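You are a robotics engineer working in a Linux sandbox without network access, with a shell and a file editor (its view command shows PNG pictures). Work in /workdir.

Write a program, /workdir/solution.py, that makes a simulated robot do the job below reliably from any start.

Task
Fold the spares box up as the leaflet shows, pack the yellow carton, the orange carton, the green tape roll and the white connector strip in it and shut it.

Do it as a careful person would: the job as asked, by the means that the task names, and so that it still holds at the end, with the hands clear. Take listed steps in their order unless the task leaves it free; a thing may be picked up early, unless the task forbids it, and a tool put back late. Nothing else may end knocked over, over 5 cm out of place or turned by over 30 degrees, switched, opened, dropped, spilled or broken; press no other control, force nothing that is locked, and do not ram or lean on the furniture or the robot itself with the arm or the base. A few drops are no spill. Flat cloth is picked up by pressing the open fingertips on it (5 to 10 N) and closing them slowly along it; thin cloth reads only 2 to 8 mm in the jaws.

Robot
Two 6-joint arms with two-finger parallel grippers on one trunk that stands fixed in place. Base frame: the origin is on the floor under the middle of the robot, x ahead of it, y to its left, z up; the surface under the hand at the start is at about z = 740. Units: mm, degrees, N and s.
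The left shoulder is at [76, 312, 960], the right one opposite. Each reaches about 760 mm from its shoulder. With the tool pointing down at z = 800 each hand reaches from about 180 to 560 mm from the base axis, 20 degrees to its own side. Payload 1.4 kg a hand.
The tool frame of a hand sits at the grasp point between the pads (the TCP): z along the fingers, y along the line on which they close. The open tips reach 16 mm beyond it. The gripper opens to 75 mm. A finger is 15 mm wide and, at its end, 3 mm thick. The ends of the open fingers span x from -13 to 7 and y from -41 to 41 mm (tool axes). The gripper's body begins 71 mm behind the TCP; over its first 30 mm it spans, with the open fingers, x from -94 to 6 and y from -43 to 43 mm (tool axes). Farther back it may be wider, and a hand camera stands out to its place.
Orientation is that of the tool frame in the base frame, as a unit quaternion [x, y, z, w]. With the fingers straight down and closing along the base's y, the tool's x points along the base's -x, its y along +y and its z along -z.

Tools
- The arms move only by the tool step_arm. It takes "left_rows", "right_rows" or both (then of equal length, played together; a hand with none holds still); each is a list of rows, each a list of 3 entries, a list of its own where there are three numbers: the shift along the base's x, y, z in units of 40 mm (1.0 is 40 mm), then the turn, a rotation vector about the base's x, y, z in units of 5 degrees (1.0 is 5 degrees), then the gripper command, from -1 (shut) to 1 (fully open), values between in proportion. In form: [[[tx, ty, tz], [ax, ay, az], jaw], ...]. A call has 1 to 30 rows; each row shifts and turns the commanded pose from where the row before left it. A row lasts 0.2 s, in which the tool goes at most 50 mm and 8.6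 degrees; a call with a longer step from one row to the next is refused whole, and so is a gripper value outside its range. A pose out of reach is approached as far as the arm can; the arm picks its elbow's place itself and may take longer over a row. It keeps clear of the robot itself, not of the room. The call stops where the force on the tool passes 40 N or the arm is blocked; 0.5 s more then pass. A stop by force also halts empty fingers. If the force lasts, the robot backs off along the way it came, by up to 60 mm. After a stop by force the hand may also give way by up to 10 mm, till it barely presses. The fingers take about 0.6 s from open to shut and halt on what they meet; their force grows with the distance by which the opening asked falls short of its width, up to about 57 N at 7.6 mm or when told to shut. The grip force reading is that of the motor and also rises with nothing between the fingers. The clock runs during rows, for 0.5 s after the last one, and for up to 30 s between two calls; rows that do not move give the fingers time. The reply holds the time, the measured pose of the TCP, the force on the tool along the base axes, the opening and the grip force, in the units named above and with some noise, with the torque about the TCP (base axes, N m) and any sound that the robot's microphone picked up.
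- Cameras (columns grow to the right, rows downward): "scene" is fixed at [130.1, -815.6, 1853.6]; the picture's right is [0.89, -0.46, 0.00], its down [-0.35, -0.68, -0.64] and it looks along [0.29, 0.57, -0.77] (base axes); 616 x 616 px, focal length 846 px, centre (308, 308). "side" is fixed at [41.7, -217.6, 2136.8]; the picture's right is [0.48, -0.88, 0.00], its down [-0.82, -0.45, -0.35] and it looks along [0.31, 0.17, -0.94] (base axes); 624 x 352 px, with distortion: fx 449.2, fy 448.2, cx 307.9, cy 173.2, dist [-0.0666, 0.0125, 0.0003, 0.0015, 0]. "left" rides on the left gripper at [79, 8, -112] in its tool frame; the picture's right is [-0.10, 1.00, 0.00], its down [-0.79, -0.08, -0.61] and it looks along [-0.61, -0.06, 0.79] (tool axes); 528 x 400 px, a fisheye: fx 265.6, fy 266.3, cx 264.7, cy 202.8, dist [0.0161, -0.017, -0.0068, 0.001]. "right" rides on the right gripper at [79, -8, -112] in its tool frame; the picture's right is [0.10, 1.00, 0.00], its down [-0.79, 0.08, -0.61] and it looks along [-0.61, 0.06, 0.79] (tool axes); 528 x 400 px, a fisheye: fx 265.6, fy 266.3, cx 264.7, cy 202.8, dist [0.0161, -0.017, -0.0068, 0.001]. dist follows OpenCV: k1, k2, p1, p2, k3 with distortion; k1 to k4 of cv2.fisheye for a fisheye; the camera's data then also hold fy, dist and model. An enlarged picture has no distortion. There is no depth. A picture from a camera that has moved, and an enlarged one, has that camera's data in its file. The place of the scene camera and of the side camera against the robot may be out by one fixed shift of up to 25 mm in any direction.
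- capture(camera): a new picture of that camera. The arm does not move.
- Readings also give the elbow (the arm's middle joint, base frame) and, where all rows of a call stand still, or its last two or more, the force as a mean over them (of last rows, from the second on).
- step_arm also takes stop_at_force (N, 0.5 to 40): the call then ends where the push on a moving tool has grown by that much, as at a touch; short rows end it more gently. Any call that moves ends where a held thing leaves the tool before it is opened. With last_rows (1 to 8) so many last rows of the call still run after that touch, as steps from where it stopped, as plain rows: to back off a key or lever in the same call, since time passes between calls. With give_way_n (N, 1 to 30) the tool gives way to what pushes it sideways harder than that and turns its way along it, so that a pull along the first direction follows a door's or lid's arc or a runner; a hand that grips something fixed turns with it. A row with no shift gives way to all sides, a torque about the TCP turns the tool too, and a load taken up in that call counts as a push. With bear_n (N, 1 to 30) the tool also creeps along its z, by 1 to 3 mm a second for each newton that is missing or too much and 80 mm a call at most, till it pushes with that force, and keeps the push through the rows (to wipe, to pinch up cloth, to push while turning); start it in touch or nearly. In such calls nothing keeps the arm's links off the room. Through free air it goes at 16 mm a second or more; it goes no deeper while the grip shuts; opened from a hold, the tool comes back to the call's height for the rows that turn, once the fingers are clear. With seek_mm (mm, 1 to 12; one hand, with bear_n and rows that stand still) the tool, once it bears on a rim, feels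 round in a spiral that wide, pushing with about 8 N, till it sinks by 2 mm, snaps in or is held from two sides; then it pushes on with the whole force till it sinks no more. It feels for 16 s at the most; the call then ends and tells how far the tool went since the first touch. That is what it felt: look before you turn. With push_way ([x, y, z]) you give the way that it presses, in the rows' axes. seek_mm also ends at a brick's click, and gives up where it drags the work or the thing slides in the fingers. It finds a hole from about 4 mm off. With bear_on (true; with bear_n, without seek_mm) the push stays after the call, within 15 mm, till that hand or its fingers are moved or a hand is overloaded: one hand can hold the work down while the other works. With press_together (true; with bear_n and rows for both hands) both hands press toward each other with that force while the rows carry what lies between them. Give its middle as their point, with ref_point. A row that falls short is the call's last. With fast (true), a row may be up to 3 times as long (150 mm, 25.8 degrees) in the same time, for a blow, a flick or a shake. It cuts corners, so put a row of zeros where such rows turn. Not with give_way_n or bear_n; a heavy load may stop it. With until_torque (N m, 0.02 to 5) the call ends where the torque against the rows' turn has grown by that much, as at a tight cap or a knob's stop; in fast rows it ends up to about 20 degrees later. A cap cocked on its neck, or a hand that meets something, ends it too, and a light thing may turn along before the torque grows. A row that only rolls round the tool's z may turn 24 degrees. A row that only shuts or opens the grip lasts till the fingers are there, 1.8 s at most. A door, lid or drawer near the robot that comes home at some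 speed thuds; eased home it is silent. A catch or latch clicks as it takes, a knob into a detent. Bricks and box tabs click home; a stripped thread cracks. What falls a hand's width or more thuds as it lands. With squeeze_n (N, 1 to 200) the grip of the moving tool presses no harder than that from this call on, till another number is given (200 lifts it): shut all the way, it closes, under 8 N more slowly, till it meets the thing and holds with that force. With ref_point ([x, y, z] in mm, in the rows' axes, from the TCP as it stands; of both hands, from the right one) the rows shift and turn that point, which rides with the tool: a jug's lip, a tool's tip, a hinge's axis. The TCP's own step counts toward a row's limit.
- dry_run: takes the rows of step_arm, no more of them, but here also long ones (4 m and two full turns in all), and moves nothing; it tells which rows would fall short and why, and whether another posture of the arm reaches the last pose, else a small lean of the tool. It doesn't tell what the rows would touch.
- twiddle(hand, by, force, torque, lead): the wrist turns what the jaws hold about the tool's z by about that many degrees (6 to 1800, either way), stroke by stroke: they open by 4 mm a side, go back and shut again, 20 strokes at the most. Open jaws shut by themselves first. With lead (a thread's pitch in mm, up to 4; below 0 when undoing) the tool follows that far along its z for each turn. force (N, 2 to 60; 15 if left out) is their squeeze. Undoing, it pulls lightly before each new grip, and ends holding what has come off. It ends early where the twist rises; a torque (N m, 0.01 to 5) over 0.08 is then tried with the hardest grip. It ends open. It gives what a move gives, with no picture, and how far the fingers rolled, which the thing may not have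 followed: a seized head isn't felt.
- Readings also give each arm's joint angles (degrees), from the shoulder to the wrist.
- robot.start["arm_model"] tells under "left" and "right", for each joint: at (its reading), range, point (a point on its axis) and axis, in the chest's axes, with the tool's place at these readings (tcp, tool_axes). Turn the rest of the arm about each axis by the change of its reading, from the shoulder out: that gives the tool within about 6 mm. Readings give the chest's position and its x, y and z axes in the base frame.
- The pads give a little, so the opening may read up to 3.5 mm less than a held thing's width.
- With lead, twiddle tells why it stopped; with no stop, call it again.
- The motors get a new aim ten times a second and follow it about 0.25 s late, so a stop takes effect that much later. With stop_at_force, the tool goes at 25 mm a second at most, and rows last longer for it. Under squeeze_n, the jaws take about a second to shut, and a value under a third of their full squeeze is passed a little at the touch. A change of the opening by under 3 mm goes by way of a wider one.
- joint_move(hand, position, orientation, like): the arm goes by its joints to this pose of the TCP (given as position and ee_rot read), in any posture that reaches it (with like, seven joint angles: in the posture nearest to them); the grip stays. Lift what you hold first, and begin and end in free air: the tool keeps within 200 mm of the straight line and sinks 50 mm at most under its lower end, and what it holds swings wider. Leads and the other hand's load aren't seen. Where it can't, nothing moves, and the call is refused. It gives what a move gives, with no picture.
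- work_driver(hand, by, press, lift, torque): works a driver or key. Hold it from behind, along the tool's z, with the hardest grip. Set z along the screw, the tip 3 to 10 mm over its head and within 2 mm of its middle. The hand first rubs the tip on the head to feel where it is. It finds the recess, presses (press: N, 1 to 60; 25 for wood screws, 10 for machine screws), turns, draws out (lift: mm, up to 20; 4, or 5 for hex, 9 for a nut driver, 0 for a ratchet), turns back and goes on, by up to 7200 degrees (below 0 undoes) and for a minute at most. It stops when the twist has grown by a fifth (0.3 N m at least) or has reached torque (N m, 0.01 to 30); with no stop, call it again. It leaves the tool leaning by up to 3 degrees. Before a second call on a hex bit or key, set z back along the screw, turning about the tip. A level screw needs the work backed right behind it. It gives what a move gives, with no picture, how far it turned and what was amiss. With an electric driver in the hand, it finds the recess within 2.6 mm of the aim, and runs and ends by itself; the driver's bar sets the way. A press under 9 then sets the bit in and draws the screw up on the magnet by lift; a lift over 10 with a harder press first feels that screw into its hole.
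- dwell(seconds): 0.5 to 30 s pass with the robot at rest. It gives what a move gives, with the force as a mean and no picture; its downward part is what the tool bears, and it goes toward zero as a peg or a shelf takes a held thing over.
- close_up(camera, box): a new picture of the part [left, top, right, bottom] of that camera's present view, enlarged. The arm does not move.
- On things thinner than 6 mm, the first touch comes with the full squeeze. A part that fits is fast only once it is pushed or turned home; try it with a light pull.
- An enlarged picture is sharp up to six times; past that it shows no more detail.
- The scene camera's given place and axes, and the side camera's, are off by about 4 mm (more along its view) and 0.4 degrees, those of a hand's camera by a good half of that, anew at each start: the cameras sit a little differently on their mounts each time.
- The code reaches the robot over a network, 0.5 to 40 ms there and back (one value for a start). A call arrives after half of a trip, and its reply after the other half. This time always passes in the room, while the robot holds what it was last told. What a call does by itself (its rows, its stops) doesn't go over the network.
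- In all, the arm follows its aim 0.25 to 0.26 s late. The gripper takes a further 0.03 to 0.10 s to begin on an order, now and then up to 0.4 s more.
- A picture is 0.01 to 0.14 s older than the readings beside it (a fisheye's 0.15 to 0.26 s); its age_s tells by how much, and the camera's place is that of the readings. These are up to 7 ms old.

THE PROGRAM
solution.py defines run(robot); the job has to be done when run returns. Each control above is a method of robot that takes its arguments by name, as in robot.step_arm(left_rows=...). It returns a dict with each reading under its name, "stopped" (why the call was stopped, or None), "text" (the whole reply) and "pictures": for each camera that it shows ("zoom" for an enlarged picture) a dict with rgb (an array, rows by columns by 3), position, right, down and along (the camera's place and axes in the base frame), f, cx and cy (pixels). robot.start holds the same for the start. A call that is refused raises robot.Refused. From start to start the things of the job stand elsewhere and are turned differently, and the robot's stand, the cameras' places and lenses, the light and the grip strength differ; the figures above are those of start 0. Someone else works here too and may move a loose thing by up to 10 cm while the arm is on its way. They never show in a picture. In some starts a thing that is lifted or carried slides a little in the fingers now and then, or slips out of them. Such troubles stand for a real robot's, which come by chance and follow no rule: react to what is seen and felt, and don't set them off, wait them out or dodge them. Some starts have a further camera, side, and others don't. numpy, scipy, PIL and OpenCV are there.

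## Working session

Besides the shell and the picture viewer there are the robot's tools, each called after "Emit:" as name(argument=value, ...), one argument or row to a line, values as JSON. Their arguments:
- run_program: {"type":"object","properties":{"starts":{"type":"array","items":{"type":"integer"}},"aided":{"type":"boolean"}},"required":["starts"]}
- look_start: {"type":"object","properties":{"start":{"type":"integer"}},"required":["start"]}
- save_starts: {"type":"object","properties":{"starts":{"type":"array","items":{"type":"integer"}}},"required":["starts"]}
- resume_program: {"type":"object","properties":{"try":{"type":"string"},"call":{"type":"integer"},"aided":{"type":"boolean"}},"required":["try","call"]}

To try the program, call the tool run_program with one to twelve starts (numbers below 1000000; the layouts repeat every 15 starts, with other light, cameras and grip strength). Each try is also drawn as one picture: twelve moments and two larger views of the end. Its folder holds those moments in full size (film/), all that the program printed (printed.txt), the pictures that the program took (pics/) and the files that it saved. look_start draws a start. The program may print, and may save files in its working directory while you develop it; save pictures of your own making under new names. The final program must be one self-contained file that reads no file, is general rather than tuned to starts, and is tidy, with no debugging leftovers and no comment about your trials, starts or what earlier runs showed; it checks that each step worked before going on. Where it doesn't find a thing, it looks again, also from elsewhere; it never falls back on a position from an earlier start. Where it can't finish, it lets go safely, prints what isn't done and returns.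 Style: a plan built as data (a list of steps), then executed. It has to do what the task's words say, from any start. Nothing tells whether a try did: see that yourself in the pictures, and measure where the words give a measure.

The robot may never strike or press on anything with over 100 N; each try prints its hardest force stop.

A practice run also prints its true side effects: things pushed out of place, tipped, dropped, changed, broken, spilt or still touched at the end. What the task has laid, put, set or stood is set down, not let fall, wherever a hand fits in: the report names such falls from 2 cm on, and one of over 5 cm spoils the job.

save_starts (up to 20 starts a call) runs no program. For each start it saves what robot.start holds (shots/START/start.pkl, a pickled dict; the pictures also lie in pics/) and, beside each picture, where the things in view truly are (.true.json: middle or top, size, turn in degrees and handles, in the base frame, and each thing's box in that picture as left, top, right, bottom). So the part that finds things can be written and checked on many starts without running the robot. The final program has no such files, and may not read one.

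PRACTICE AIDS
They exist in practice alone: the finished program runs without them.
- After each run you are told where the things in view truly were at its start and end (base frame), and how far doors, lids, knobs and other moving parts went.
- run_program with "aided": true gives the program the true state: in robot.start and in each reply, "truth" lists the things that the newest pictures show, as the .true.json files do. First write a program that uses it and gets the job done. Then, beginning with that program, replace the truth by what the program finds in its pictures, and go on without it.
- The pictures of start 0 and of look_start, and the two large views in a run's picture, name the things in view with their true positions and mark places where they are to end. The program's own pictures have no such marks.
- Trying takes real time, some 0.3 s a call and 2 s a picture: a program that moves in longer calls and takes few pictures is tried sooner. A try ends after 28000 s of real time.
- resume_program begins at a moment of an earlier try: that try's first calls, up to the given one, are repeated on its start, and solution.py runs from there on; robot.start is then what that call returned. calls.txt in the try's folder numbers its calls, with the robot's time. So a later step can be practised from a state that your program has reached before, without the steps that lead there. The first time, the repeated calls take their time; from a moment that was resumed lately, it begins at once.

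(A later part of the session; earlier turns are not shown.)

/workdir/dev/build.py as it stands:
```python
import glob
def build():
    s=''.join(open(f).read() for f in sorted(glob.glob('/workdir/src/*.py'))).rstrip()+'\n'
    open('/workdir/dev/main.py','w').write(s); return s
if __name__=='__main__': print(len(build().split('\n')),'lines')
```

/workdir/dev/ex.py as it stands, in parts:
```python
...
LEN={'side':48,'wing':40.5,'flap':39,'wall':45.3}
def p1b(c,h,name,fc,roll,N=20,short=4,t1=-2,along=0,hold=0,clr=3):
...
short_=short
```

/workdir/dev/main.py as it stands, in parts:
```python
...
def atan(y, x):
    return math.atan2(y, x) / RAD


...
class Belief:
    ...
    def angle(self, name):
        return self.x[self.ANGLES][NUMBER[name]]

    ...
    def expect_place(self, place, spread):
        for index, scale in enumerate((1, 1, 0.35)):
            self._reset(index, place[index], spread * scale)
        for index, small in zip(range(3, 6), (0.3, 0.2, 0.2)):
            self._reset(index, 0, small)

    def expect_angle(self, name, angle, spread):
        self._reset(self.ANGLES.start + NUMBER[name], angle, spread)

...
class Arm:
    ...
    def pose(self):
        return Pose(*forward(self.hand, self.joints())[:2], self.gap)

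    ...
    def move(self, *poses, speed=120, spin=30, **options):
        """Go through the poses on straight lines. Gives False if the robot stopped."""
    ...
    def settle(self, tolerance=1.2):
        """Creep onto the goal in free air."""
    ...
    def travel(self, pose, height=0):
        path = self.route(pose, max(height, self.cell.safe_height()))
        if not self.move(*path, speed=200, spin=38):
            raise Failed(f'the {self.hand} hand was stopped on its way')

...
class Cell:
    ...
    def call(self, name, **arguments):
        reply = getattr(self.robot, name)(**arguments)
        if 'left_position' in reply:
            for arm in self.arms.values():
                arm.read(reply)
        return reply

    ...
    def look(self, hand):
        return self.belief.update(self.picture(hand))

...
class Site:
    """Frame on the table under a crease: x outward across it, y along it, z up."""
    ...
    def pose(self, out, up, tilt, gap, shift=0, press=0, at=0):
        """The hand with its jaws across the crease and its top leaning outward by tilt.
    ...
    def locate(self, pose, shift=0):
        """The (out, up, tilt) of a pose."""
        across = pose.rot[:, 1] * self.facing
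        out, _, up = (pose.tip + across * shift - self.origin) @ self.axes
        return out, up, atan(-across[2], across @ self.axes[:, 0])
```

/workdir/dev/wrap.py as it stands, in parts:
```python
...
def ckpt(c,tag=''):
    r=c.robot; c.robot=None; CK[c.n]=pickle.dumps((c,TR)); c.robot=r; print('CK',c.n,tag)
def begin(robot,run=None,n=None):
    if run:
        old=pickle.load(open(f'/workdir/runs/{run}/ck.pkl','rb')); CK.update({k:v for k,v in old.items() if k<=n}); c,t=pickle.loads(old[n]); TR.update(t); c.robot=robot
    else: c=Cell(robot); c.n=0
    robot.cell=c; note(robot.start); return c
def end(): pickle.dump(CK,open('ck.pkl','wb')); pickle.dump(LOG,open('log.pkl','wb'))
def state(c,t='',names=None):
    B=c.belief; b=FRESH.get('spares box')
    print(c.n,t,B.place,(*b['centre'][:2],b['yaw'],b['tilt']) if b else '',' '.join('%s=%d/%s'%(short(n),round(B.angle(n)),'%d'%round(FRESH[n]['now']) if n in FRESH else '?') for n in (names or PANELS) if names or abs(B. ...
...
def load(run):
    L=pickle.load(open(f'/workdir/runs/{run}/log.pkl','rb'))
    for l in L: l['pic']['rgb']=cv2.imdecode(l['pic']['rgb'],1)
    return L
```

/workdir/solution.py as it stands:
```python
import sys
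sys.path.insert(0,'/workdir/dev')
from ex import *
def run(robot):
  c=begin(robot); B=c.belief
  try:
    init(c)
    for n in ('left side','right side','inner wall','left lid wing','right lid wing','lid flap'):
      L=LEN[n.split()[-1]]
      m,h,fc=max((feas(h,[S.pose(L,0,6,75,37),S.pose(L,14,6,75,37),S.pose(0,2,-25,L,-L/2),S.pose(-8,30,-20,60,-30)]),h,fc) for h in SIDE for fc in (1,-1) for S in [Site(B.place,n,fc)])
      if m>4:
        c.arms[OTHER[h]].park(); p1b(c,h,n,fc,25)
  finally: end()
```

```bash
cd /workdir && cat dev/ex.py dev/wrap.py dev/mock.py
```

```text
from wrap import *
def init(c):
    b=TR['spares box']; c.belief.expect_place([*b['centre'][:2],b['yaw']],8); c.fixed={k:c.robot.start['pictures'][k] for k in ('scene','side')}
    for h in ('right','left'):
        a=c.arms[h]; p=c.belief.place
        for y,r in ((-40,50),(120,-50)) if h=='right' else ((260,-60),(230,10)):
            a.travel(raised(h,Pose(np.array([p[0]-40,p[1]+y,850]),rz(r)@DOWN,75),0)); c.look(h)
        a.park()
    state(c,'init')
def rep(c,a,S,t,name,shift=0):
    b=FRESH.get('spares box',{}); print(' ',c.n,t,'gap',a.gap,np.array(S.locate(a.pose(),shift*a.gap/2)),[FRESH.get(n,{}).get('now') for n in ([name] if isinstance(name,str) else name)],b.get('centre'),b.get('tilt'),'F',c.F[a.hand])
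def relook(c,h,names,place=None,sp=10):
    B=c.belief; B.expect_place(B.place if place is None else place,sp)
    for n,(v,s) in names.items(): B.expect_angle(n,v,s)
    c.look(h); state(c,'look')
def p1(c,h,name,fc,L,roll,N=20,F=16,along=0,G=75,names=None):
    a=c.arms[h]; B=c.belief; S=Site(B.place,name,fc,along); o=L+3; names=names or [name]
    a.travel(S.pose(o,14,6,G,G/2)); c.look(h); S=Site(B.place,name,fc,along)
    a.move(S.pose(o,3,6,G,G/2)); a.settle()
    a.move(S.pose(o,-3,6,G,G/2),S.pose(o,-1,4,G,G/2,N,G/2),speed=15); rep(c,a,S,'dn',names,1)
    a.move(*[S.pose(o-1,-1,4-.5*k,G-4*k,G/2-2*k,N,0) for k in range(1,7)],squeeze_n=F); rep(c,a,S,'sq',names,-1)
    g=a.gap; ui=S.locate(a.pose(),-g/2)[0]
    a.move(*[S.pose(ui,2,-t,0,-g/2,N,-g/2) for t in range(0,13,3)]); rep(c,a,S,'r12',names,-1)
    t=12; ok=a.gap>30
    if ok:
        g=a.gap; ui=S.locate(a.pose(),-g/2)[0]; t=roll
        a.move(*[S.pose(ui,2,-x,0,-g/2,N*(1-x/110),-g/2) for x in np.linspace(15,roll,int(roll/5))]); rep(c,a,S,'roll',names,-1)
    a.move(*[S.pose(ui,2,-t,x,-x/2,6,-x/2) for x in (g-4,g,g+4,g+8,g+12,g+16)]); a.move(S.pose(ui-8,30,-t*.8,min(75,g+16),-g/2-8))
    rep(c,a,S,'rel',names,-1); a.move(S.pose(10,70,-8,75))
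    relook(c,h,{n:(max(0,t/len(names)-24),8) for n in names}); return ok
def p2(c,h,name,fc,L,t,along=0,names=None):
    a=c.arms[h]; B=c.belief; S=Site(B.place,name,fc,along); names=names or [name]; al=sum(B.angle(n) for n in names)
    eo,eu=L*cos(al),L*sin(al)+1.4; s=min((eu-3)/cos(t),.6*L); rel=al+t; g=min(70,s/math.tan(rel*RAD)+16)
    P=lambda al,t,s,g,d:S.pose(L*cos(al)-s*sin(t),L*sin(al)+1.4-s*cos(t),t,g,d)
    a.travel(P(al,t,-12,g,g/2-5)); c.look(h); S=Site(B.place,name,fc,along)
    a.move(P(al,t,s+2,g,g/2-5),speed=20); rep(c,a,S,'in s=%d'%s,names,1)
    a.move(*[P(al,t,s+2,x,max(x,g/2)/2-3) for x in np.linspace(g,0,6)],squeeze_n=200); rep(c,a,S,'sq',names,1)
    a.move(*[P(x,t,s,0,0) for x in np.linspace(al,90-t,4)],speed=30); rep(c,a,S,'up',names)
    a.move(*[P(90-x,x,s,0,0) for x in np.linspace(t,0,6)],speed=30); rep(c,a,S,'90',names); return L-s
def over(c,h,name,fc,th,r=14,along=0,names=None):
    a=c.arms[h]; B=c.belief; S=Site(B.place,name,fc,along); names=names or [name]
    G=lambda th,gap,r=r:S.pose(-r*sin(th),1.4+r*cos(th),-th,gap)
    a.move(*[G(-5,x) for x in np.linspace(a.gap,0,4)],G(0,0),G(0,0),squeeze_n=200); rep(c,a,S,'grip',names)
    a.move(*[G(x,0) for x in np.linspace(0,th,7)]); rep(c,a,S,'over %d'%th,names)
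    a.move(G(max(th-28,-5),0),G(max(-5,th-32),20,r+2),G(0,60,r+6)); rep(c,a,S,'open',names)
def pull(c,h,name,fc,L,top,N=15,tau=28,along=0,hold=12,G=75):
    a=c.arms[h]; B=c.belief; S=Site(B.place,name,fc,along); al=B.angle(name); p=min(L+8,G-5-L*cos(al))
    a.travel(S.pose(-p,L+10,-4,G,-G/2)); c.look(h); S=Site(B.place,name,fc,along)
    a.move(S.pose(-p,10,-4,G,-G/2),speed=60); a.move(S.pose(-p,2,-4,G,-G/2),S.pose(-p,2,-4,G,-G/2,N,-G/2),speed=20); rep(c,a,S,'pin',name,-1)
    P=[]
    for x in np.linspace(al,90+tau,9):
        t=4+(tau-4)*min(1,1.5*(x-al)/(90+tau-al)); g=p*cos(t)+L*cos(x-t)+1.4; P.append(S.pose(-p,2,-t,g,-g/2,N,-g/2))
    a.move(*P,squeeze_n=200); rep(c,a,S,'face',name,-1); r=p*sin(tau); P=[]
    for x in np.linspace(90+tau,top,10)[1:]:
        o,u=r*cos(x)+1.4*sin(x)+p,r*sin(x)-1.4*cos(x)-1.4; g=math.hypot(o,u); P.append(S.pose(-p,2,-atan(u,o),g,-g/2,N,-g/2+g*.4*(x-90-tau)/(top-90-tau)))
    a.move(*P); rep(c,a,S,'top',name,-1); c.call('dwell',seconds=hold); rep(c,a,S,'held',name,-1)
    a.move(*P[::-2],*[S.pose(-p,2,-t,g,-g/2,8,-g/2) for t,g in ((tau,55),(20,62),(12,70),(8,75))]); a.move(S.pose(-p,L+20,-6,G,-G/2)); rep(c,a,S,'free',name,-1)
    relook(c,h,{name:(.6*top,8)})
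def carry(c,h,name,fc,goal,along=0,L=48,tilt=None):
    a=c.arms[h]; B=c.belief; S=Site(B.place,name,fc,along); al=B.angle(name); t=90-al if tilt is None else tilt
    P=lambda S,r,g:S.pose(r*cos(al),1.4+r*sin(al),t,g)
    a.travel(P(S,L+15,30)); c.look(h); p0=B.place; S=Site(p0,name,fc,along)
    a.move(P(S,20,30),*[P(S,20,g) for g in (20,10,0,0,0)],squeeze_n=200,speed=60)
    a.move(*[P(Site(p,name,fc,along),21,0) for p in np.linspace(p0,goal,10)],speed=80,spin=25); rep(c,a,S,'carried',name)
    S=Site(goal,name,fc,along); a.move(P(S,21,10),P(S,21,30),P(S,L+25,30)); relook(c,h,{name:(al,4)},goal,6)
def fold(c,h,name,fc,r,th,hold=12,along=0,names=None):
    a=c.arms[h]; B=c.belief; S=Site(B.place,name,fc,along); names=names or [name]
    G=lambda x,g=0,r=r:S.pose(-r*sin(x),1.4+r*cos(x),-x,g)
    a.move(*[G(x) for x in np.linspace(0,th,9)]); rep(c,a,S,'over',names); c.call('dwell',seconds=hold); rep(c,a,S,'held',names)
    b=max(-5,.6*(90+th)-90); a.move(*[G(x) for x in np.linspace(th,b,9)],*[G(b,g) for g in (5,10,20,40)],G(0,40,75)); rep(c,a,S,'free',names)
    relook(c,h,{n:(.6*(90+th)/len(names),10) for n in names})
def feas(h,poses):
    m=99
    for p in poses:
        q,k=inverse(h,p.tip,p.rot); m=min(m,k,shelf_clearance(arm_balls(h,q,p.gap)))
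    return m
LEN={'side':48,'wing':40.5,'flap':39,'wall':45.3}
def p1b(c,h,name,fc,roll,N=20,short=4,t1=-2,along=0,hold=0,clr=3):
    a=c.arms[h]; B=c.belief; S=Site(B.place,name,fc,along); L=LEN[name.split()[-1]]; o=L+clr; G=75; out=[]
    def r(sh): out.append('%.0f|%s|%s'%(a.gap,np.array(S.locate(a.pose(),sh*a.gap/2)).round().astype(int),FRESH.get(name,{}).get('now')))
    a.travel(S.pose(o,14,6,G,G/2)); c.look(h); S=Site(B.place,name,fc,along)
    a.move(S.pose(o,4,6,G,G/2)); a.settle()
    a.move(S.pose(o,-1,5.5,G,G/2),S.pose(o,-1,4.5,G,G/2,N,0),speed=12); r(1)
    gs=np.arange(L-short,72.5,3.2)[::-1]; g=gs[-1]
    a.move(*[S.pose(L+1,0,t,x,x/2,N,0) for x,t in zip(gs,np.linspace(4,t1,len(gs)))],*[S.pose(0,2,-t,g,-g/2,N,-g/2) for t in (3,6,9,12)],squeeze_n=200); r(-1)
    a.move(*[S.pose(0,2,-x,g,-g/2,N*(1-x/150),-g/2) for x in np.linspace(15,roll,int(roll/5))]); r(-1)
    if hold: c.call('dwell',seconds=hold); r(-1)
    a.move(*[S.pose(0,2,-roll,x,-x/2,6,-x/2) for x in (g,g+4,g+8,g+12,g+16)],S.pose(-8,30,-roll*.8,g+16,-g/2-8),S.pose(10,60,-8,75))
    B.expect_place(B.place,8); B.expect_angle(name,12,10); c.look(h)
    print(c.n,h[0],short_(name),'N',N,short,t1,' '.join(out),'set %.1f'%B.angle(name),FRESH.get(name,{}).get('now'))
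short_=short
import sys,pickle,os,time
sys.path.insert(0,'/workdir/dev')
import main
from main import *
np.set_printoptions(precision=1,suppress=True,linewidth=200)
LOG=[]; CK={}; TR={}; FRESH={}
short=lambda n:''.join(w[0] for w in n.split())
def note(r):
    if 'truth' in r:
        FRESH.clear(); FRESH.update({t['name'].replace('spares box ',''):t for t in r['truth']}); TR.update(FRESH)
_call=Cell.call
def call(s,name,**k):
    r=_call(s,name,**k); s.n=getattr(s,'n',0)+1; note(r); s.F={h:np.array(r.get(h+'_force',[0,0,0])) for h in SIDE}
    if name=='capture': s.lastpic=r['pictures'][k['camera']]
    else:
        x=[l for l in r['text'].split('\n') if not l.startswith(('left_','right_','chest','time')) and 'joints allow' not in l and 'stops so far' not in l and 'stopped in' not in l]
        if x or r['stopped']: print('   !!',s.n,(r['stopped'] or '')[:90],x or '')
    return r
Cell.call=call
def draw(rgb,B,v,S=1):
    im=cv2.resize(rgb[...,::-1],None,fx=S,fy=S,interpolation=cv2.INTER_CUBIC); B.aim(v); o=B.outline(v)
    if len(o.panel):
        f=v.edge_strength(o.pixels,o.normals,1).max(1)>.09
        for p,k in zip(o.pixels,f): cv2.circle(im,tuple(int(x) for x in ((p+.5)*S-.5)*16),20,(255,255,0) if k else (0,0,255),-1,cv2.LINE_AA,4)
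    return im
_pic=Cell.picture
def picture(s,h):
    v=_pic(s,h); v.n=s.n; v.pic=s.lastpic; del s.lastpic
    if not MOCK: LOG.append(dict(n=s.n,pic=dict(v.pic,rgb=cv2.imencode('.png',v.pic['rgb'])[1]),hand=h,motors=v.motors,way=v.way,belief=pickle.dumps(s.belief),truth=dict(FRESH)))
    return v
Cell.picture=picture
_upd=Belief.update; MOCK=[]
def update(s,v):
    if MOCK: return True
    ok=_upd(s,v)
    if hasattr(v,'n'):
        cv2.imwrite(f'v{v.n:04d}_{v.hand[0]}.jpg',draw(v.pic['rgb'],s,v)); s.sup=s.support(v).sum(1)
        if not ok: print('   NOFIT',v.n,s.sup)
    return ok
Belief.update=update
def ckpt(c,tag=''):
    r=c.robot; c.robot=None; CK[c.n]=pickle.dumps((c,TR)); c.robot=r; print('CK',c.n,tag)
def begin(robot,run=None,n=None):
    if run:
        old=pickle.load(open(f'/workdir/runs/{run}/ck.pkl','rb')); CK.update({k:v for k,v in old.items() if k<=n}); c,t=pickle.loads(old[n]); TR.update(t); c.robot=robot
    else: c=Cell(robot); c.n=0
    robot.cell=c; note(robot.start); return c
def end(): pickle.dump(CK,open('ck.pkl','wb')); pickle.dump(LOG,open('log.pkl','wb'))
def state(c,t='',names=None):
    B=c.belief; b=FRESH.get('spares box')
    print(c.n,t,B.place,(*b['centre'][:2],b['yaw'],b['tilt']) if b else '',' '.join('%s=%d/%s'%(short(n),round(B.angle(n)),'%d'%round(FRESH[n]['now']) if n in FRESH else '?') for n in (names or PANELS) if names or abs(B.angle(n))>3 or abs(FRESH.get(n,{}).get('now',0))>3),getattr(B,'sup',''))
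def shot(c,tag,P=None,rad=170,cam='scene'):
    if MOCK: return
    import mot
    p=c.fixed[cam]; P=np.r_[c.belief.place[:2],770] if P is None else P
    r=c.call('close_up',camera=cam,box=[int(x) for x in mot.zbox(p,P,rad)]); cv2.imwrite(f'v{c.n:04d}_s{tag}.jpg',r['pictures']['zoom']['rgb'][...,::-1])
def load(run):
    L=pickle.load(open(f'/workdir/runs/{run}/log.pkl','rb'))
    for l in L: l['pic']['rgb']=cv2.imdecode(l['pic']['rgb'],1)
    return L
import sys,os,json,glob,runpy; sys.path.insert(0,'/workdir/dev')
import build; build.build()
import wrap as W
from wrap import *
W.MOCK.append(1)
class Mock:
    class Refused(Exception): pass
    def __init__(s,st):
        s.start=pickle.load(open(f'/workdir/shots/{st}/start.pkl','rb')); T={}
        for f in glob.glob(f'/workdir/shots/{st}/pics/*.true.json'):
            for t in json.load(open(f))['things']: T[t['name']]=t
        s.start['truth']=list(T.values())
    def step_arm(s,**k):
        r=dict(stopped=None,text='time')
        for h,a in s.cell.arms.items():
            q=inverse(h,a.goal.tip,a.goal.rot)[0]; q=q-s.cell.belief.joint_error(h,forward(h,q),a.way); c=forward(h,q)
            r.update({h+'_joint angles':np.insert(q,2,0),h+'_position':c.tip-c.rot@TIP,h+'_finger_gap':a.goal.gap or s.zero,h+'_force':[0,0,0],h+'_gripper_force':0})
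        return r
    zero=50
    def dwell(s,**k): return s.step_arm()
    def capture(s,camera): return dict(s.step_arm(),pictures=s.start['pictures'])
os.makedirs('/tmp/mock',exist_ok=True); os.chdir('/tmp/mock')
runpy.run_path('/workdir/solution.py')['run'](Mock(int(sys.argv[1]))); print('MOCK OK')
```

Emit:
run_program(
  starts=[9,10,13,14],
  aided=true,
)

```text
start 9: the program ran to its end; ended at 85 s after 43 calls; force stops 0; side effects: none; picture: runs/042_start9/film.png
truly, at the start (base frame, mm): spares box middle [418.0, -276.0, 741.0], turned -22.0 degrees; yellow carton middle [521.0, 165.0, 749.0], turned -141.0 degrees; spares box inside top [418.0, -274.0, 743.0], turned -22.0 degrees; orange carton middle [353.0, 222.0, 749.0], turned -65.0 degrees; green tape roll middle [304.0, -20.0, 749.0], turned 19.0 degrees; white connector strip middle [407.0, 74.0, 748.0], turned -154.0 degrees; coffee grinder middle [445.0, 465.0, 808.0], turned -90.0 degrees; brass thumb nut middle [305.0, 465.0, 747.0], turned -90.0 degrees; ring burr middle [305.0, 540.0, 752.0], turned -90.0 degrees; rusty burr middle [305.0, 375.0, 755.0], turned -90.0 degrees; hopper lid middle [420.0, 625.0, 754.0], turned -90.0 degrees; new burr middle [350.0, 305.0, 755.0], turned -90.0 degrees; spares box left back ear middle [354.0, -137.0, 741.0], turned to 0.0 degrees (shut 90.0, open 0.0); spares box left side middle [315.0, -235.0, 741.0], turned to 0.0 degrees (shut 90.0, open 0.0); bean hopper middle [545.0, 615.0, 775.0], turned -90.0 degrees; scrap tray middle [490.0, 300.0, 751.0], turned -90.0 degrees
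truly, at the end (base frame, mm): spares box middle [416.0, -272.0, 742.0], turned -22.0 degrees; yellow carton middle [521.0, 165.0, 749.0], turned -141.0 degrees; spares box inside top [416.0, -271.0, 743.0], turned -22.0 degrees; orange carton middle [353.0, 222.0, 749.0], turned -65.0 degrees; green tape roll middle [304.0, -20.0, 749.0], turned 19.0 degrees; white connector strip middle [407.0, 74.0, 748.0], turned -154.0 degrees; spares box inner wall middle [356.0, -421.0, 744.0], turned to 6.8 degrees (shut 90.0, open 0.0); spares box wall top middle [366.0, -396.0, 742.0], turned to -0.5 degrees (shut 90.0, open 0.0); spares box front wall middle [376.0, -370.0, 742.0], turned to -0.2 degrees (shut 90.0, open 0.0); spares box left front ear middle [273.0, -331.0, 746.0], turned to -0.0 degrees (shut 90.0, open 0.0); spares box right front ear middle [478.0, -413.0, 745.0], turned to 0.2 degrees (shut 90.0, open 0.0); spares box left side middle [313.0, -231.0, 746.0], turned to 9.5 degrees (shut 90.0, open 0.0); spares box right side middle [518.0, -313.0, 745.0], turned to 8.4 degrees (shut 90.0, open 0.0); rusty burr middle [305.0, 375.0, 755.0], turned -90.0 degrees; new burr middle [350.0, 305.0, 755.0], turned -90.0 degrees; coffee grinder middle [445.0, 465.0, 808.0], turned -90.0 degrees
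truly, parts that move: spares box left back ear turns from 90 (shut) to 0 (open) degrees: 0 at the start, 0 to 0.2 on the way, 0.2 at the end; spares box left side turns from 90 (shut) to 0 (open) degrees: 0 at the start, 0 to 29.9 on the way, 9.5 at the end; spares box front wall turns from 90 (shut) to 0 (open) degrees: -0 at the start, -0.2 to 0.8 on the way, -0.2 at the end; spares box wall top turns from 90 (shut) to 0 (open) degrees: -0 at the start, -0.5 to 3.5 on the way, -0.5 at the end; spares box left front ear turns from 90 (shut) to 0 (open) degrees: -0 at the start, -0 to 0.1 on the way, -0 at the end; spares box inner wall turns from 90 (shut) to 0 (open) degrees: 0 at the start, 0 to 25.4 on the way, 6.8 at the end; spares box right side turns from 90 (shut) to 0 (open) degrees: 0 at the start, 0 to 28.3 on the way, 8.4 at the end; spares box right front ear turns from 90 (shut) to 0 (open) degrees: -0 at the start, -0 to 0.3 on the way, 0.2 at the end
10 init [ 426.2 -274.4  -20.5] (418.0, -276.0, -22.0, 0)  [297. 332.]
21 r ls N 20 4 -2 75|[55 -1  3]|-0.0 47|[ -2   1 -12]|17.0 46|[ -3   2 -25]|29.9 set 7.6 9.5
32 r rs N 20 4 -2 74|[49 -4  5]|0.0 45|[ -9  -1 -10]|15.3 45|[-10  -1 -23]|28.3 set 5.9 8.4
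43 r iw N 20 4 -2 74|[51 -2  3]|-0.0 44|[ -2   1 -12]|14.5 43|[ -4   0 -24]|25.4 set 6.2 6.8

start 10: the program ran to its end; ended at 106 s after 54 calls; force stops 2, the hardest at 40 N; side effects: none; picture: runs/042_start10/film.png
truly, at the start (base frame, mm): spares box middle [406.0, -265.0, 741.0], turned -2.0 degrees; yellow carton middle [363.0, 164.0, 749.0], turned -159.0 degrees; spares box inside top [406.0, -264.0, 743.0], turned -2.0 degrees; orange carton middle [494.0, 104.0, 749.0], turned -81.0 degrees; green tape roll middle [266.0, -46.0, 749.0], turned -94.0 degrees; white connector strip middle [290.0, 187.0, 748.0], turned -113.0 degrees; coffee grinder middle [445.0, 465.0, 808.0], turned -90.0 degrees; ring burr middle [305.0, 540.0, 752.0], turned -90.0 degrees; brass thumb nut middle [305.0, 465.0, 747.0], turned -90.0 degrees; spares box left back ear middle [299.0, -156.0, 741.0], turned to 0.0 degrees (shut 90.0, open 0.0); rusty burr middle [305.0, 375.0, 755.0], turned -90.0 degrees; hopper lid middle [420.0, 625.0, 754.0], turned -90.0 degrees; spares box left lid wing middle [313.0, -52.0, 741.0], turned to 0.0 degrees (shut 90.0, open 0.0); spares box back wall middle [409.0, -160.0, 741.0], turned to -0.0 degrees (shut 90.0, open 0.0); spares box left side middle [295.0, -261.0, 741.0], turned to 0.0 degrees (shut 90.0, open 0.0); spares box lid middle [413.0, -59.0, 741.0], turned to 0.0 degrees (shut 90.0, open 0.0)
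truly, at the end (base frame, mm): spares box middle [407.0, -266.0, 742.0], turned -4.0 degrees; yellow carton middle [363.0, 164.0, 749.0], turned -159.0 degrees; spares box inside top [408.0, -264.0, 743.0], turned -4.0 degrees; orange carton middle [494.0, 104.0, 749.0], turned -81.0 degrees; green tape roll middle [275.0, -46.0, 749.0], turned -94.0 degrees; white connector strip middle [290.0, 187.0, 748.0], turned -113.0 degrees; spares box left lid wing middle [322.0, -49.0, 742.0], turned to 0.1 degrees (shut 90.0, open 0.0); spares box left back ear middle [305.0, -153.0, 742.0], turned to 0.2 degrees (shut 90.0, open 0.0); spares box lid middle [422.0, -60.0, 741.0], turned to 0.0 degrees (shut 90.0, open 0.0); spares box lid flap middle [429.0, 36.0, 742.0], turned to 0.1 degrees (shut 90.0, open 0.0); spares box back wall middle [415.0, -160.0, 742.0], turned to 0.0 degrees (shut 90.0, open 0.0); rusty burr middle [305.0, 375.0, 755.0], turned -90.0 degrees; spares box left side middle [297.0, -258.0, 742.0], turned to 1.1 degrees (shut 90.0, open 0.0); spares box right lid wing middle [523.0, -64.0, 742.0], turned to 0.0 degrees (shut 90.0, open 0.0); new burr middle [350.0, 305.0, 755.0], turned -90.0 degrees; brass thumb nut middle [305.0, 465.0, 747.0], turned -90.0 degrees
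truly, parts that move: spares box left back ear turns from 90 (shut) to 0 (open) degrees: 0 at the start, 0 to 0.2 on the way, 0.2 at the end; spares box left lid wing turns from 90 (shut) to 0 (open) degrees: 0 at the start, 0 to 0.1 on the way, 0.1 at the end; spares box back wall turns from 90 (shut) to 0 (open) degrees: -0 at the start, -0 to 0.1 on the way, 0 at the end; spares box left side turns from 90 (shut) to 0 (open) degrees: 0 at the start, 0 to 1.9 on the way, 1.1 at the end; spares box lid turns from 90 (shut) to 0 (open) degrees: 0 at the start, 0 to 0 on the way, 0 at the end; spares box front wall turns from 90 (shut) to 0 (open) degrees: -0 at the start, -0.2 to 0.5 on the way, -0.1 at the end; spares box wall top turns from 90 (shut) to 0 (open) degrees: -0 at the start, -0.7 to 5.8 on the way, -0.7 at the end; spares box left front ear turns from 90 (shut) to 0 (open) degrees: -0 at the start, -0 to 0.3 on the way, 0.2 at the end
10 init [ 404.9 -264.5   -1.9] (406.0, -265.0, -2.0, 0)  [299. 341.]
   !! 17 stopped in row 6 (right hand): the force on the tool passed its limit at 40 N (the reading 
20 r ls N 20 4 -2 75|[53 -3  3]|0.0 54|[-6  0  1]|1.9 44|[ -4  -1 -25]|1.4 set 1.3 1.4
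   !! 29 stopped in row 7 (right hand): the force on the tool passed its limit at 40 N (the reading 
32 r rs N 20 4 -2 75|[48 -6  5]|0.0 52|[-9  1  2]|2.3 43|[-12  -3 -23]|1.1 set -0.1 1.1
43 r iw N 20 4 -2 75|[50 -4  3]|-0.0 43|[ -3   0 -11]|13.6 43|[ -4   0 -25]|24.1 set 5.9 6.2
   !! 51 stopped in row 1 (right hand): the arm was blocked (hand on something outside); the comman 
54 r llw N 20 4 -2 75|[51 10  1]|0.0 71|[-25  19   1]|0.0 36|[  1  -1 -25]|0.0 set -0.4 0.1

start 13: the program ran to its end; ended at 110 s after 56 calls; force stops 1, the hardest at 40 N; side effects: none; picture: runs/042_start13/film.png
truly, at the start (base frame, mm): spares box middle [417.0, -60.0, 741.0], turned -160.0 degrees; yellow carton middle [424.0, 275.0, 749.0], turned 62.0 degrees; spares box inside top [417.0, -62.0, 743.0], turned -160.0 degrees; orange carton middle [338.0, 176.0, 749.0], turned 48.0 degrees; green tape roll middle [539.0, 280.0, 749.0], turned -80.0 degrees; white connector strip middle [645.0, 115.0, 748.0], turned 134.0 degrees; rusty burr middle [355.0, 525.0, 755.0], turned -90.0 degrees; brass thumb nut middle [355.0, 615.0, 747.0], turned -90.0 degrees; ring burr middle [355.0, 690.0, 752.0], turned -90.0 degrees; spares box right side middle [313.0, -98.0, 741.0], turned to 0.0 degrees (shut 90.0, open 0.0); spares box right front ear middle [276.0, 3.0, 741.0], turned to -0.0 degrees (shut 90.0, open 0.0); new burr middle [400.0, 455.0, 755.0], turned -90.0 degrees; coffee grinder middle [495.0, 615.0, 808.0], turned -90.0 degrees; spares box front wall middle [380.0, 39.0, 741.0], turned to -0.0 degrees (shut 90.0, open 0.0); spares box right back ear middle [349.0, -197.0, 741.0], turned to 0.0 degrees (shut 90.0, open 0.0); spares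 box wall top middle [371.0, 65.0, 741.0], turned to -0.0 degrees (shut 90.0, open 0.0)
truly, at the end (base frame, mm): spares box middle [421.0, -55.0, 742.0], turned -160.0 degrees; yellow carton middle [424.0, 275.0, 749.0], turned 62.0 degrees; spares box inside top [422.0, -57.0, 743.0], turned -160.0 degrees; orange carton middle [338.0, 176.0, 749.0], turned 48.0 degrees; green tape roll middle [539.0, 280.0, 749.0], turned -80.0 degrees; white connector strip middle [645.0, 115.0, 748.0], turned 134.0 degrees; spares box lid flap middle [526.0, -338.0, 744.0], turned to 8.5 degrees (shut 90.0, open 0.0); spares box lid middle [493.0, -249.0, 741.0], turned to 0.0 degrees (shut 90.0, open 0.0); spares box right lid wing middle [400.0, -287.0, 744.0], turned to 8.6 degrees (shut 90.0, open 0.0); spares box left lid wing middle [588.0, -217.0, 742.0], turned to 0.3 degrees (shut 90.0, open 0.0); spares box back wall middle [458.0, -154.0, 741.0], turned to 0.0 degrees (shut 90.0, open 0.0); spares box right back ear middle [354.0, -192.0, 745.0], turned to 0.0 degrees (shut 90.0, open 0.0); spares box left back ear middle [561.0, -115.0, 742.0], turned to 0.1 degrees (shut 90.0, open 0.0); new burr middle [400.0, 455.0, 755.0], turned -90.0 degrees; rusty burr middle [355.0, 525.0, 755.0], turned -90.0 degrees; spares box right side middle [318.0, -94.0, 745.0], turned to 8.7 degrees (shut 90.0, open 0.0)
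truly, parts that move: spares box right side turns from 90 (shut) to 0 (open) degrees: 0 at the start, -0.2 to 28.6 on the way, 8.7 at the end; spares box right front ear turns from 90 (shut) to 0 (open) degrees: -0 at the start, -0 to 0.9 on the way, 0.7 at the end; spares box front wall turns from 90 (shut) to 0 (open) degrees: -0 at the start, -0.2 to 0.8 on the way, -0.2 at the end; spares box right back ear turns from 90 (shut) to 0 (open) degrees: 0 at the start, 0 to 0.2 on the way, 0 at the end; spares box wall top turns from 90 (shut) to 0 (open) degrees: -0 at the start, -0.6 to 5.1 on the way, -0.6 at the end; spares box back wall turns from 90 (shut) to 0 (open) degrees: -0 at the start, -0.2 to 0.1 on the way, 0 at the end; spares box left side turns from 90 (shut) to 0 (open) degrees: 0 at the start, 0 to 0.1 on the way, 0.1 at the end; spares box left back ear turns from 90 (shut) to 0 (open) degrees: 0 at the start, 0 to 0.1 on the way, 0.1 at the end
10 init [ 414.2  -58.7 -159.7] (417.0, -60.0, -160.0, 0)  [260. 281.]
   !! 17 stopped in row 7 (right hand): the force on the tool passed its limit at 40 N (the reading 
21 r rs N 20 4 -2 75|[50 -1  5]|-0.2 46|[ -1  -1 -12]|16.0 45|[ -2  -1 -24]|28.6 set 8.3 8.6
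33 l iw N 20 4 -2 75|[54 -6  3]|-0.0 43|[ -4  -4 -12]|14.5 43|[ -5  -4 -24]|24.8 set 5.1 6.5
45 r rlw N 20 4 -2 75|[45 -3  3]|0.0 39|[ -4  -1 -11]|14.8 38|[ -5  -2 -24]|28.1 set 4.1 8.6
56 r lf N 20 4 -2 75|[43 -5  3]|0.9 37|[ -6  -2 -10]|15.4 37|[ -7  -1 -23]|28.4 set 7.3 8.5

start 14: the program ran to its end; ended at 87 s after 44 calls; force stops 0; side effects: none; picture: runs/042_start14/film.png
truly, at the start (base frame, mm): spares box middle [443.0, -263.0, 741.0], turned -14.0 degrees; yellow carton middle [357.0, 113.0, 749.0], turned 131.0 degrees; spares box inside top [443.0, -261.0, 743.0], turned -14.0 degrees; orange carton middle [723.0, 91.0, 749.0], turned -16.0 degrees; green tape roll middle [465.0, 114.0, 749.0], turned 155.0 degrees; white connector strip middle [542.0, 188.0, 748.0], turned -163.0 degrees; brass thumb nut middle [355.0, 515.0, 747.0], turned -90.0 degrees; spares box left side middle [335.0, -236.0, 741.0], turned to 0.0 degrees (shut 90.0, open 0.0); rusty burr middle [355.0, 425.0, 755.0], turned -90.0 degrees; ring burr middle [355.0, 590.0, 752.0], turned -90.0 degrees; coffee grinder middle [495.0, 515.0, 808.0], turned -90.0 degrees; spares box left back ear middle [361.0, -134.0, 741.0], turned to 0.0 degrees (shut 90.0, open 0.0); spares box back wall middle [468.0, -160.0, 741.0], turned to -0.0 degrees (shut 90.0, open 0.0); spares box left front ear middle [309.0, -341.0, 741.0], turned to -0.0 degrees (shut 90.0, open 0.0); spares box front wall middle [417.0, -366.0, 741.0], turned to -0.0 degrees (shut 90.0, open 0.0); new burr middle [400.0, 355.0, 755.0], turned -90.0 degrees
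truly, at the end (base frame, mm): spares box middle [434.0, -258.0, 742.0], turned -16.0 degrees; yellow carton middle [357.0, 113.0, 749.0], turned 131.0 degrees; spares box inside top [434.0, -256.0, 743.0], turned -16.0 degrees; orange carton middle [723.0, 91.0, 749.0], turned -16.0 degrees; green tape roll middle [465.0, 114.0, 749.0], turned 155.0 degrees; white connector strip middle [542.0, 188.0, 748.0], turned -163.0 degrees; spares box inner wall middle [389.0, -412.0, 744.0], turned to 5.6 degrees (shut 90.0, open 0.0); spares box wall top middle [397.0, -386.0, 742.0], turned to -0.5 degrees (shut 90.0, open 0.0); spares box front wall middle [404.0, -360.0, 742.0], turned to -0.2 degrees (shut 90.0, open 0.0); spares box left front ear middle [298.0, -331.0, 745.0], turned to 0.0 degrees (shut 90.0, open 0.0); spares box right front ear middle [510.0, -392.0, 745.0], turned to 0.3 degrees (shut 90.0, open 0.0); spares box left side middle [328.0, -227.0, 745.0], turned to 8.8 degrees (shut 90.0, open 0.0); spares box right side middle [540.0, -289.0, 745.0], turned to 8.2 degrees (shut 90.0, open 0.0); rusty burr middle [355.0, 425.0, 755.0], turned -90.0 degrees; new burr middle [400.0, 355.0, 755.0], turned -90.0 degrees; spares box back wall middle [463.0, -157.0, 741.0], turned to 0.1 degrees (shut 90.0, open 0.0)
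truly, parts that move: spares box left side turns from 90 (shut) to 0 (open) degrees: 0 at the start, 0 to 29 on the way, 8.8 at the end; spares box left back ear turns from 90 (shut) to 0 (open) degrees: 0 at the start, 0 to 0 on the way, 0 at the end; spares box back wall turns from 90 (shut) to 0 (open) degrees: -0 at the start, -0 to 0.1 on the way, 0.1 at the end; spares box left front ear turns from 90 (shut) to 0 (open) degrees: -0 at the start, -0 to 0.1 on the way, 0 at the end; spares box front wall turns from 90 (shut) to 0 (open) degrees: -0 at the start, -0.2 to 0.7 on the way, -0.2 at the end; spares box wall top turns from 90 (shut) to 0 (open) degrees: -0 at the start, -0.5 to 5 on the way, -0.5 at the end; spares box inner wall turns from 90 (shut) to 0 (open) degrees: 0 at the start, -0.1 to 23.3 on the way, 5.6 at the end; spares box right side turns from 90 (shut) to 0 (open) degrees: 0 at the start, 0 to 28 on the way, 8.2 at the end
10 init [ 443.8 -263.7  -14.5] (443.0, -263.0, -14.0, 0)  [290. 301.]
21 r ls N 20 4 -2 75|[53 -5  3]|0.0 46|[ -2  -3 -12]|15.8 45|[ -3  -3 -25]|29.0 set 9.4 8.8
33 r rs N 20 4 -2 74|[46 -7  5]|-0.0 45|[ -9  -5 -11]|15.6 45|[-11  -5 -23]|28.0 set 8.3 8.2
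44 r iw N 20 4 -2 75|[50 -5  3]|-0.1 43|[ -2  -2 -11]|13.5 43|[ -4  -2 -24]|23.3 set 5.7 5.6
```

```bash
cd /workdir && cat >> dev/ex.py <<'EOF'
def stroke(c,h,name,fc,T,top=135,N=13,along=0,hold=12,L=None,t0=-3):
    a=c.arms[h]; B=c.belief; S=Site(B.place,name,fc,along); L=L or LEN[name.split()[-1]]; al=B.angle(name); G=75; out=[]
    p=min(L+8,G-5-L*cos(al))
    def r(t): out.append('%s %.0f|%s|%s'%(t,a.gap,np.array(S.locate(a.pose(),-a.gap/2)).round().astype(int),FRESH.get(name,{}).get('now')))
    Q=lambda t,g,n=N,k=0:S.pose(-p,2,-t,g,-g/2,n,-g/2+k*g)
    a.travel(S.pose(-p,L*sin(al)+12,-t0,G,-G/2)); a.move(S.pose(-p,8,-t0,G,-G/2),speed=60); a.settle(); a.move(Q(t0,G,0),Q(t0,G),speed=15); r('pin')
    s0=L*sin(al-t0)-p*sin(t0); P=[]
    for t in np.linspace(t0,T,8):
        rel=math.asin(min(.95,(s0+p*sin(t))/L))/RAD; P.append(Q(t,p*cos(t)+L*cos(rel)-3))
    a.move(*P,squeeze_n=200); r('roll rel=%d'%rel); x1=T+rel; P=[]
    if rel>38:
        a.move(*[Q(T,p*cos(T)+L*cos(x)+1.4) for x in np.linspace(rel+8,90,6)]); r('face'); rr=p*sin(T)
        for x in np.linspace(90+T,top,10)[1:]:
            o,u=rr*cos(x)+1.4*sin(x)+p,rr*sin(x)-1.4*cos(x)-1.4; P.append(Q(atan(u,o),math.hypot(o,u),N,.4*(x-90-T)/(top-90-T)))
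        a.move(*P); r('top'); c.call('dwell',seconds=hold); r('held'); x1=top
    g=a.goal.gap
    a.move(*[Q(t,x,7) for t,x in zip(np.linspace(T,8,5),np.linspace(min(75,g+6),75,5))]); a.move(S.pose(-p,L+20,-6,G,-G/2))
    B.expect_place(B.place,8); B.expect_angle(name,.6*x1-8,12); c.look(h)
    print(c.n,h[0],short_(name),'p %d'%p,' '.join(out),'set %.1f'%B.angle(name),FRESH.get(name,{}).get('now'))
EOF
cat > solution.py <<'EOF'
import sys
sys.path.insert(0,'/workdir/dev')
from ex import *
def run(robot):
  c=begin(robot,'036_start14',10); B=c.belief
  try:
    p1b(c,'right','left side',1,28,N=13)
    stroke(c,'right','left side',1,28)
    stroke(c,'right','left side',1,28,hold=1)
    stroke(c,'right','left side',1,34,top=165,N=20)
    ckpt(c)
    p1b(c,'right','right side',-1,50,N=13)
    stroke(c,'right','right side',-1,45,top=160)
    state(c); ckpt(c)
  finally: end()
EOF
python3 dev/mock.py 14 | tail -3
```

```text
63  [ 443.9 -263.6  -14.5] (443.0, -263.0, -14.0, 0) rs=88/? ls=91/0 [290. 298.]
CK 63 
MOCK OK
```

Emit:
resume_program(
  try="036_start14",
  call=10,
  aided=true,
)

```text
start 14: the program ran to its end; ended at 117 s after 56 calls; force stops 0; side effects: none; picture: runs/043_start14/film.png
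truly, at the start (base frame, mm): spares box middle [443.0, -263.0, 741.0], turned -14.0 degrees; yellow carton middle [357.0, 113.0, 749.0], turned 131.0 degrees; spares box inside top [443.0, -261.0, 743.0], turned -14.0 degrees; orange carton middle [723.0, 91.0, 749.0], turned -16.0 degrees; green tape roll middle [465.0, 114.0, 749.0], turned 155.0 degrees; white connector strip middle [542.0, 188.0, 748.0], turned -163.0 degrees; brass thumb nut middle [355.0, 515.0, 747.0], turned -90.0 degrees; spares box left side middle [335.0, -236.0, 741.0], turned to 0.0 degrees (shut 90.0, open 0.0); rusty burr middle [355.0, 425.0, 755.0], turned -90.0 degrees; ring burr middle [355.0, 590.0, 752.0], turned -90.0 degrees; coffee grinder middle [495.0, 515.0, 808.0], turned -90.0 degrees; spares box left back ear middle [361.0, -134.0, 741.0], turned to 0.0 degrees (shut 90.0, open 0.0); spares box back wall middle [468.0, -160.0, 741.0], turned to -0.0 degrees (shut 90.0, open 0.0); spares box left front ear middle [309.0, -341.0, 741.0], turned to -0.0 degrees (shut 90.0, open 0.0); spares box front wall middle [417.0, -366.0, 741.0], turned to -0.0 degrees (shut 90.0, open 0.0); new burr middle [400.0, 355.0, 755.0], turned -90.0 degrees
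truly, at the end (base frame, mm): spares box middle [437.0, -260.0, 741.0], turned -15.0 degrees; yellow carton middle [357.0, 113.0, 749.0], turned 131.0 degrees; spares box inside top [437.0, -258.0, 743.0], turned -15.0 degrees; orange carton middle [723.0, 91.0, 749.0], turned -16.0 degrees; green tape roll middle [465.0, 114.0, 749.0], turned 155.0 degrees; white connector strip middle [542.0, 188.0, 748.0], turned -163.0 degrees; spares box right side middle [544.0, -288.0, 742.0], turned to 0.2 degrees (shut 90.0, open 0.0); spares box right front ear middle [516.0, -392.0, 742.0], turned to 0.4 degrees (shut 90.0, open 0.0); spares box right back ear middle [570.0, -186.0, 742.0], turned to 0.2 degrees (shut 90.0, open 0.0); spares box front wall middle [410.0, -362.0, 742.0], turned to 0.2 degrees (shut 90.0, open 0.0); spares box back wall middle [464.0, -157.0, 741.0], turned to 0.0 degrees (shut 90.0, open 0.0); spares box wall top middle [403.0, -388.0, 742.0], turned to -0.1 degrees (shut 90.0, open 0.0); spares box inner wall middle [396.0, -415.0, 742.0], turned to -0.1 degrees (shut 90.0, open 0.0); spares box left side middle [331.0, -232.0, 750.0], turned to 20.8 degrees (shut 90.0, open 0.0); spares box right lid wing middle [587.0, -83.0, 742.0], turned to 0.0 degrees (shut 90.0, open 0.0); rusty burr middle [355.0, 425.0, 755.0], turned -90.0 degrees
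truly, parts that move: spares box left side turns from 90 (shut) to 0 (open) degrees: 0 at the start, 0 to 50.1 on the way, 20.8 at the end; spares box left back ear turns from 90 (shut) to 0 (open) degrees: 0 at the start, 0 to 0 on the way, 0 at the end; spares box back wall turns from 90 (shut) to 0 (open) degrees: -0 at the start, -0 to 0.1 on the way, 0 at the end; spares box left front ear turns from 90 (shut) to 0 (open) degrees: -0 at the start, -0 to 0.2 on the way, 0.2 at the end; spares box front wall turns from 90 (shut) to 0 (open) degrees: -0 at the start, -0 to 0.7 on the way, 0.2 at the end; spares box wall top turns from 90 (shut) to 0 (open) degrees: -0 at the start, -0.1 to -0 on the way, -0.1 at the end; spares box inner wall turns from 90 (shut) to 0 (open) degrees: 0 at the start, -0.1 to 0 on the way, -0.1 at the end; spares box right side turns from 90 (shut) to 0 (open) degrees: 0 at the start, 0 to 0.2 on the way, 0.2 at the end
20 r ls N 13 4 -2 74|[53 -4  4]|0.0 45|[ -3  -2 -12]|15.9 45|[ -4  -3 -27]|31.7 set 9.8 10.0
29 r ls p 22 pin 74|[-20   0   3]|10.0 roll rel=27 59|[-18  -2 -29]|10.0 set 13.0 10.0
38 r ls p 23 pin 73|[-17  -1   2]|10.0 roll rel=31 58|[-19  -2 -28]|11.1 set 14.2 11.1
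48 r ls p 23 pin 75|[-17  -2   2]|11.1 roll rel=36 55|[-17  -4 -35]|50.1 set 22.3 20.8
CK 48 
56 r rs N 13 4 -2 73|[46 -9  5]|0.0 44|[ -8  -5 -10]|0.0 43|[ -9  -6 -48]|0.0 set -0.3 0.1
66 r rs p 22 pin 75|[-22  -2   3]|0.1 roll rel=23 56|[-26  -4 -44]|0.2 set 19.9 0.2
66  [ 442.5 -259.4  -15.4] (437.0, -260.0, -15.0, 0) rs=20/0 ls=21/21 [208. 232.]
CK 66
```

```bash
cd /workdir && cat dev/top.py dev/sheet.py && python3 - <<'EOF'
import sys; sys.path.insert(0,'dev')
import json,glob
T={}
for f in glob.glob('shots/3/pics/*.true.json'):
    for t in json.load(open(f))['things']: T[t['name']]=t
for k,t in T.items():
    if 'spares box ' not in k or 'inside' in k or 'flap' in k: print({a:b for a,b in t.items() if a!='box'})
EOF
```

```text
import sys,json,glob
sys.path.insert(0,'/workdir/dev')
from vis import *
def truth(s):
    T={}
    for f in glob.glob(f'/workdir/shots/{s}/pics/*.true.json'):
        for t in json.load(open(f))['things']: T[t['name']]=t
    return T
if __name__=='__main__':
  ims=[]
  for s in range(15):
    st=pickle.load(open(f'/workdir/shots/{s}/start.pkl','rb')); b=truth(s)['spares box']
    p=tobox(st['pictures']['side'],b['centre'],b['yaw']); c,x,n,m,r=fit_flat(p,np.zeros(3),ranges=(12,7,4,3,2),sig=(20,.3))
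    S=.3; y,X=np.meshgrid(np.arange(550,-750,-1/S),np.arange(1000,150,-1/S))
    P=(np.stack([X,y,X*0+740],-1)-[*b['centre'][:2],740])@rz(b['yaw'])
    u=project(c,P).astype('f4'); im=cv2.remap(p['rgb'],u[...,0],u[...,1],cv2.INTER_LINEAR); im=(255*(im/255)**.7).astype('u1')
    for gx in range(200,1000,100): cv2.line(im,(0,int((1000-gx)*S)),(8,int((1000-gx)*S)),(255,255,0))
    for gx in range(200,1000,100):
        for gy in range(-700,501,100): cv2.circle(im,(int((550-gy)*S),int((1000-gx)*S)),1 if gy else 2,(255,255,0) if gx!=400 else (255,0,0),-1)
    cv2.putText(im,str(s),(10,20),0,.6,(255,255,255),2); ims.append(im)
  cv2.imwrite('/workdir/dev/a.png',np.vstack([np.hstack(ims[i:i+3]) for i in range(0,15,3)])[...,::-1])
import sys,glob,cv2,numpy as np,os
# sheet.py [run] [pattern] [cols] [size]
run=sys.argv[1] if len(sys.argv)>1 and sys.argv[1]!='-' else os.path.basename(sorted(glob.glob('/workdir/runs/*'))[-1])
pat=sys.argv[2] if len(sys.argv)>2 else '*'; cols=int(sys.argv[3]) if len(sys.argv)>3 else 4; S=int(sys.argv[4]) if len(sys.argv)>4 else 400
fs=sorted(set(sum([glob.glob(f'/workdir/runs/{run}/v{p}.jpg') for p in pat.split(',')],[]))); ims=[cv2.imread(f) for f in fs]
H=max(int(S*i.shape[0]/i.shape[1]) for i in ims); cols=min(cols,len(fs))
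W=np.zeros(((len(fs)+cols-1)//cols*H,cols*S,3),'u1')
for k,(f,i) in enumerate(zip(fs,ims)):
    i=cv2.resize(i,(S,int(S*i.shape[0]/i.shape[1])),interpolation=cv2.INTER_AREA); i=(255*(i/255.)**.75).astype('u1')
    cv2.putText(i,(f.split('/')[-2].split('start')[-1]+':' if '*' in run else '')+os.path.basename(f)[1:-4],(3,14),0,.45,(0,255,255),1); W[k//cols*H:k//cols*H+i.shape[0],k%cols*S:k%cols*S+S]=i
cv2.imwrite('/workdir/dev/a.png',W); print(len(fs),W.shape)
{'name': 'spares box', 'centre': [499.0, -97.0, 741.0], 'size': [173.0, 163.0, 3.0], 'yaw': 148.0, 'tilt': 0, 'foot_top_z': [740.0, 743.0]}
{'name': 'yellow carton', 'centre': [412.0, 240.0, 749.0], 'size': [52.0, 34.0, 19.0], 'yaw': 50.0, 'tilt': 0, 'foot_top_z': [740.0, 759.0]}
{'name': 'spares box inside', 'top': [499.0, -98.0, 743.0], 'size': [146.0, 126.0], 'yaw': 148.0}
{'name': 'orange carton', 'centre': [530.0, 209.0, 749.0], 'size': [58.0, 30.0, 18.0], 'yaw': 5.0, 'tilt': 0, 'foot_top_z': [740.0, 758.0]}
{'name': 'green tape roll', 'centre': [404.0, 168.0, 749.0], 'size': [47.0, 47.0, 19.0], 'yaw': -93.0, 'tilt': 0, 'foot_top_z': [740.0, 759.0]}
{'name': 'white connector strip', 'centre': [597.0, 140.0, 748.0], 'size': [60.0, 20.0, 17.0], 'yaw': 124.0, 'tilt': 0, 'foot_top_z': [740.0, 757.0]}
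{'name': 'new burr', 'centre': [400.0, 405.0, 755.0], 'size': [27.0, 27.0, 30.0], 'yaw': -90.0, 'tilt': 0, 'foot_top_z': [740.0, 770.0]}
```

```bash
cd /workdir && python3 dev/top.py
```

```text
(no output)
```

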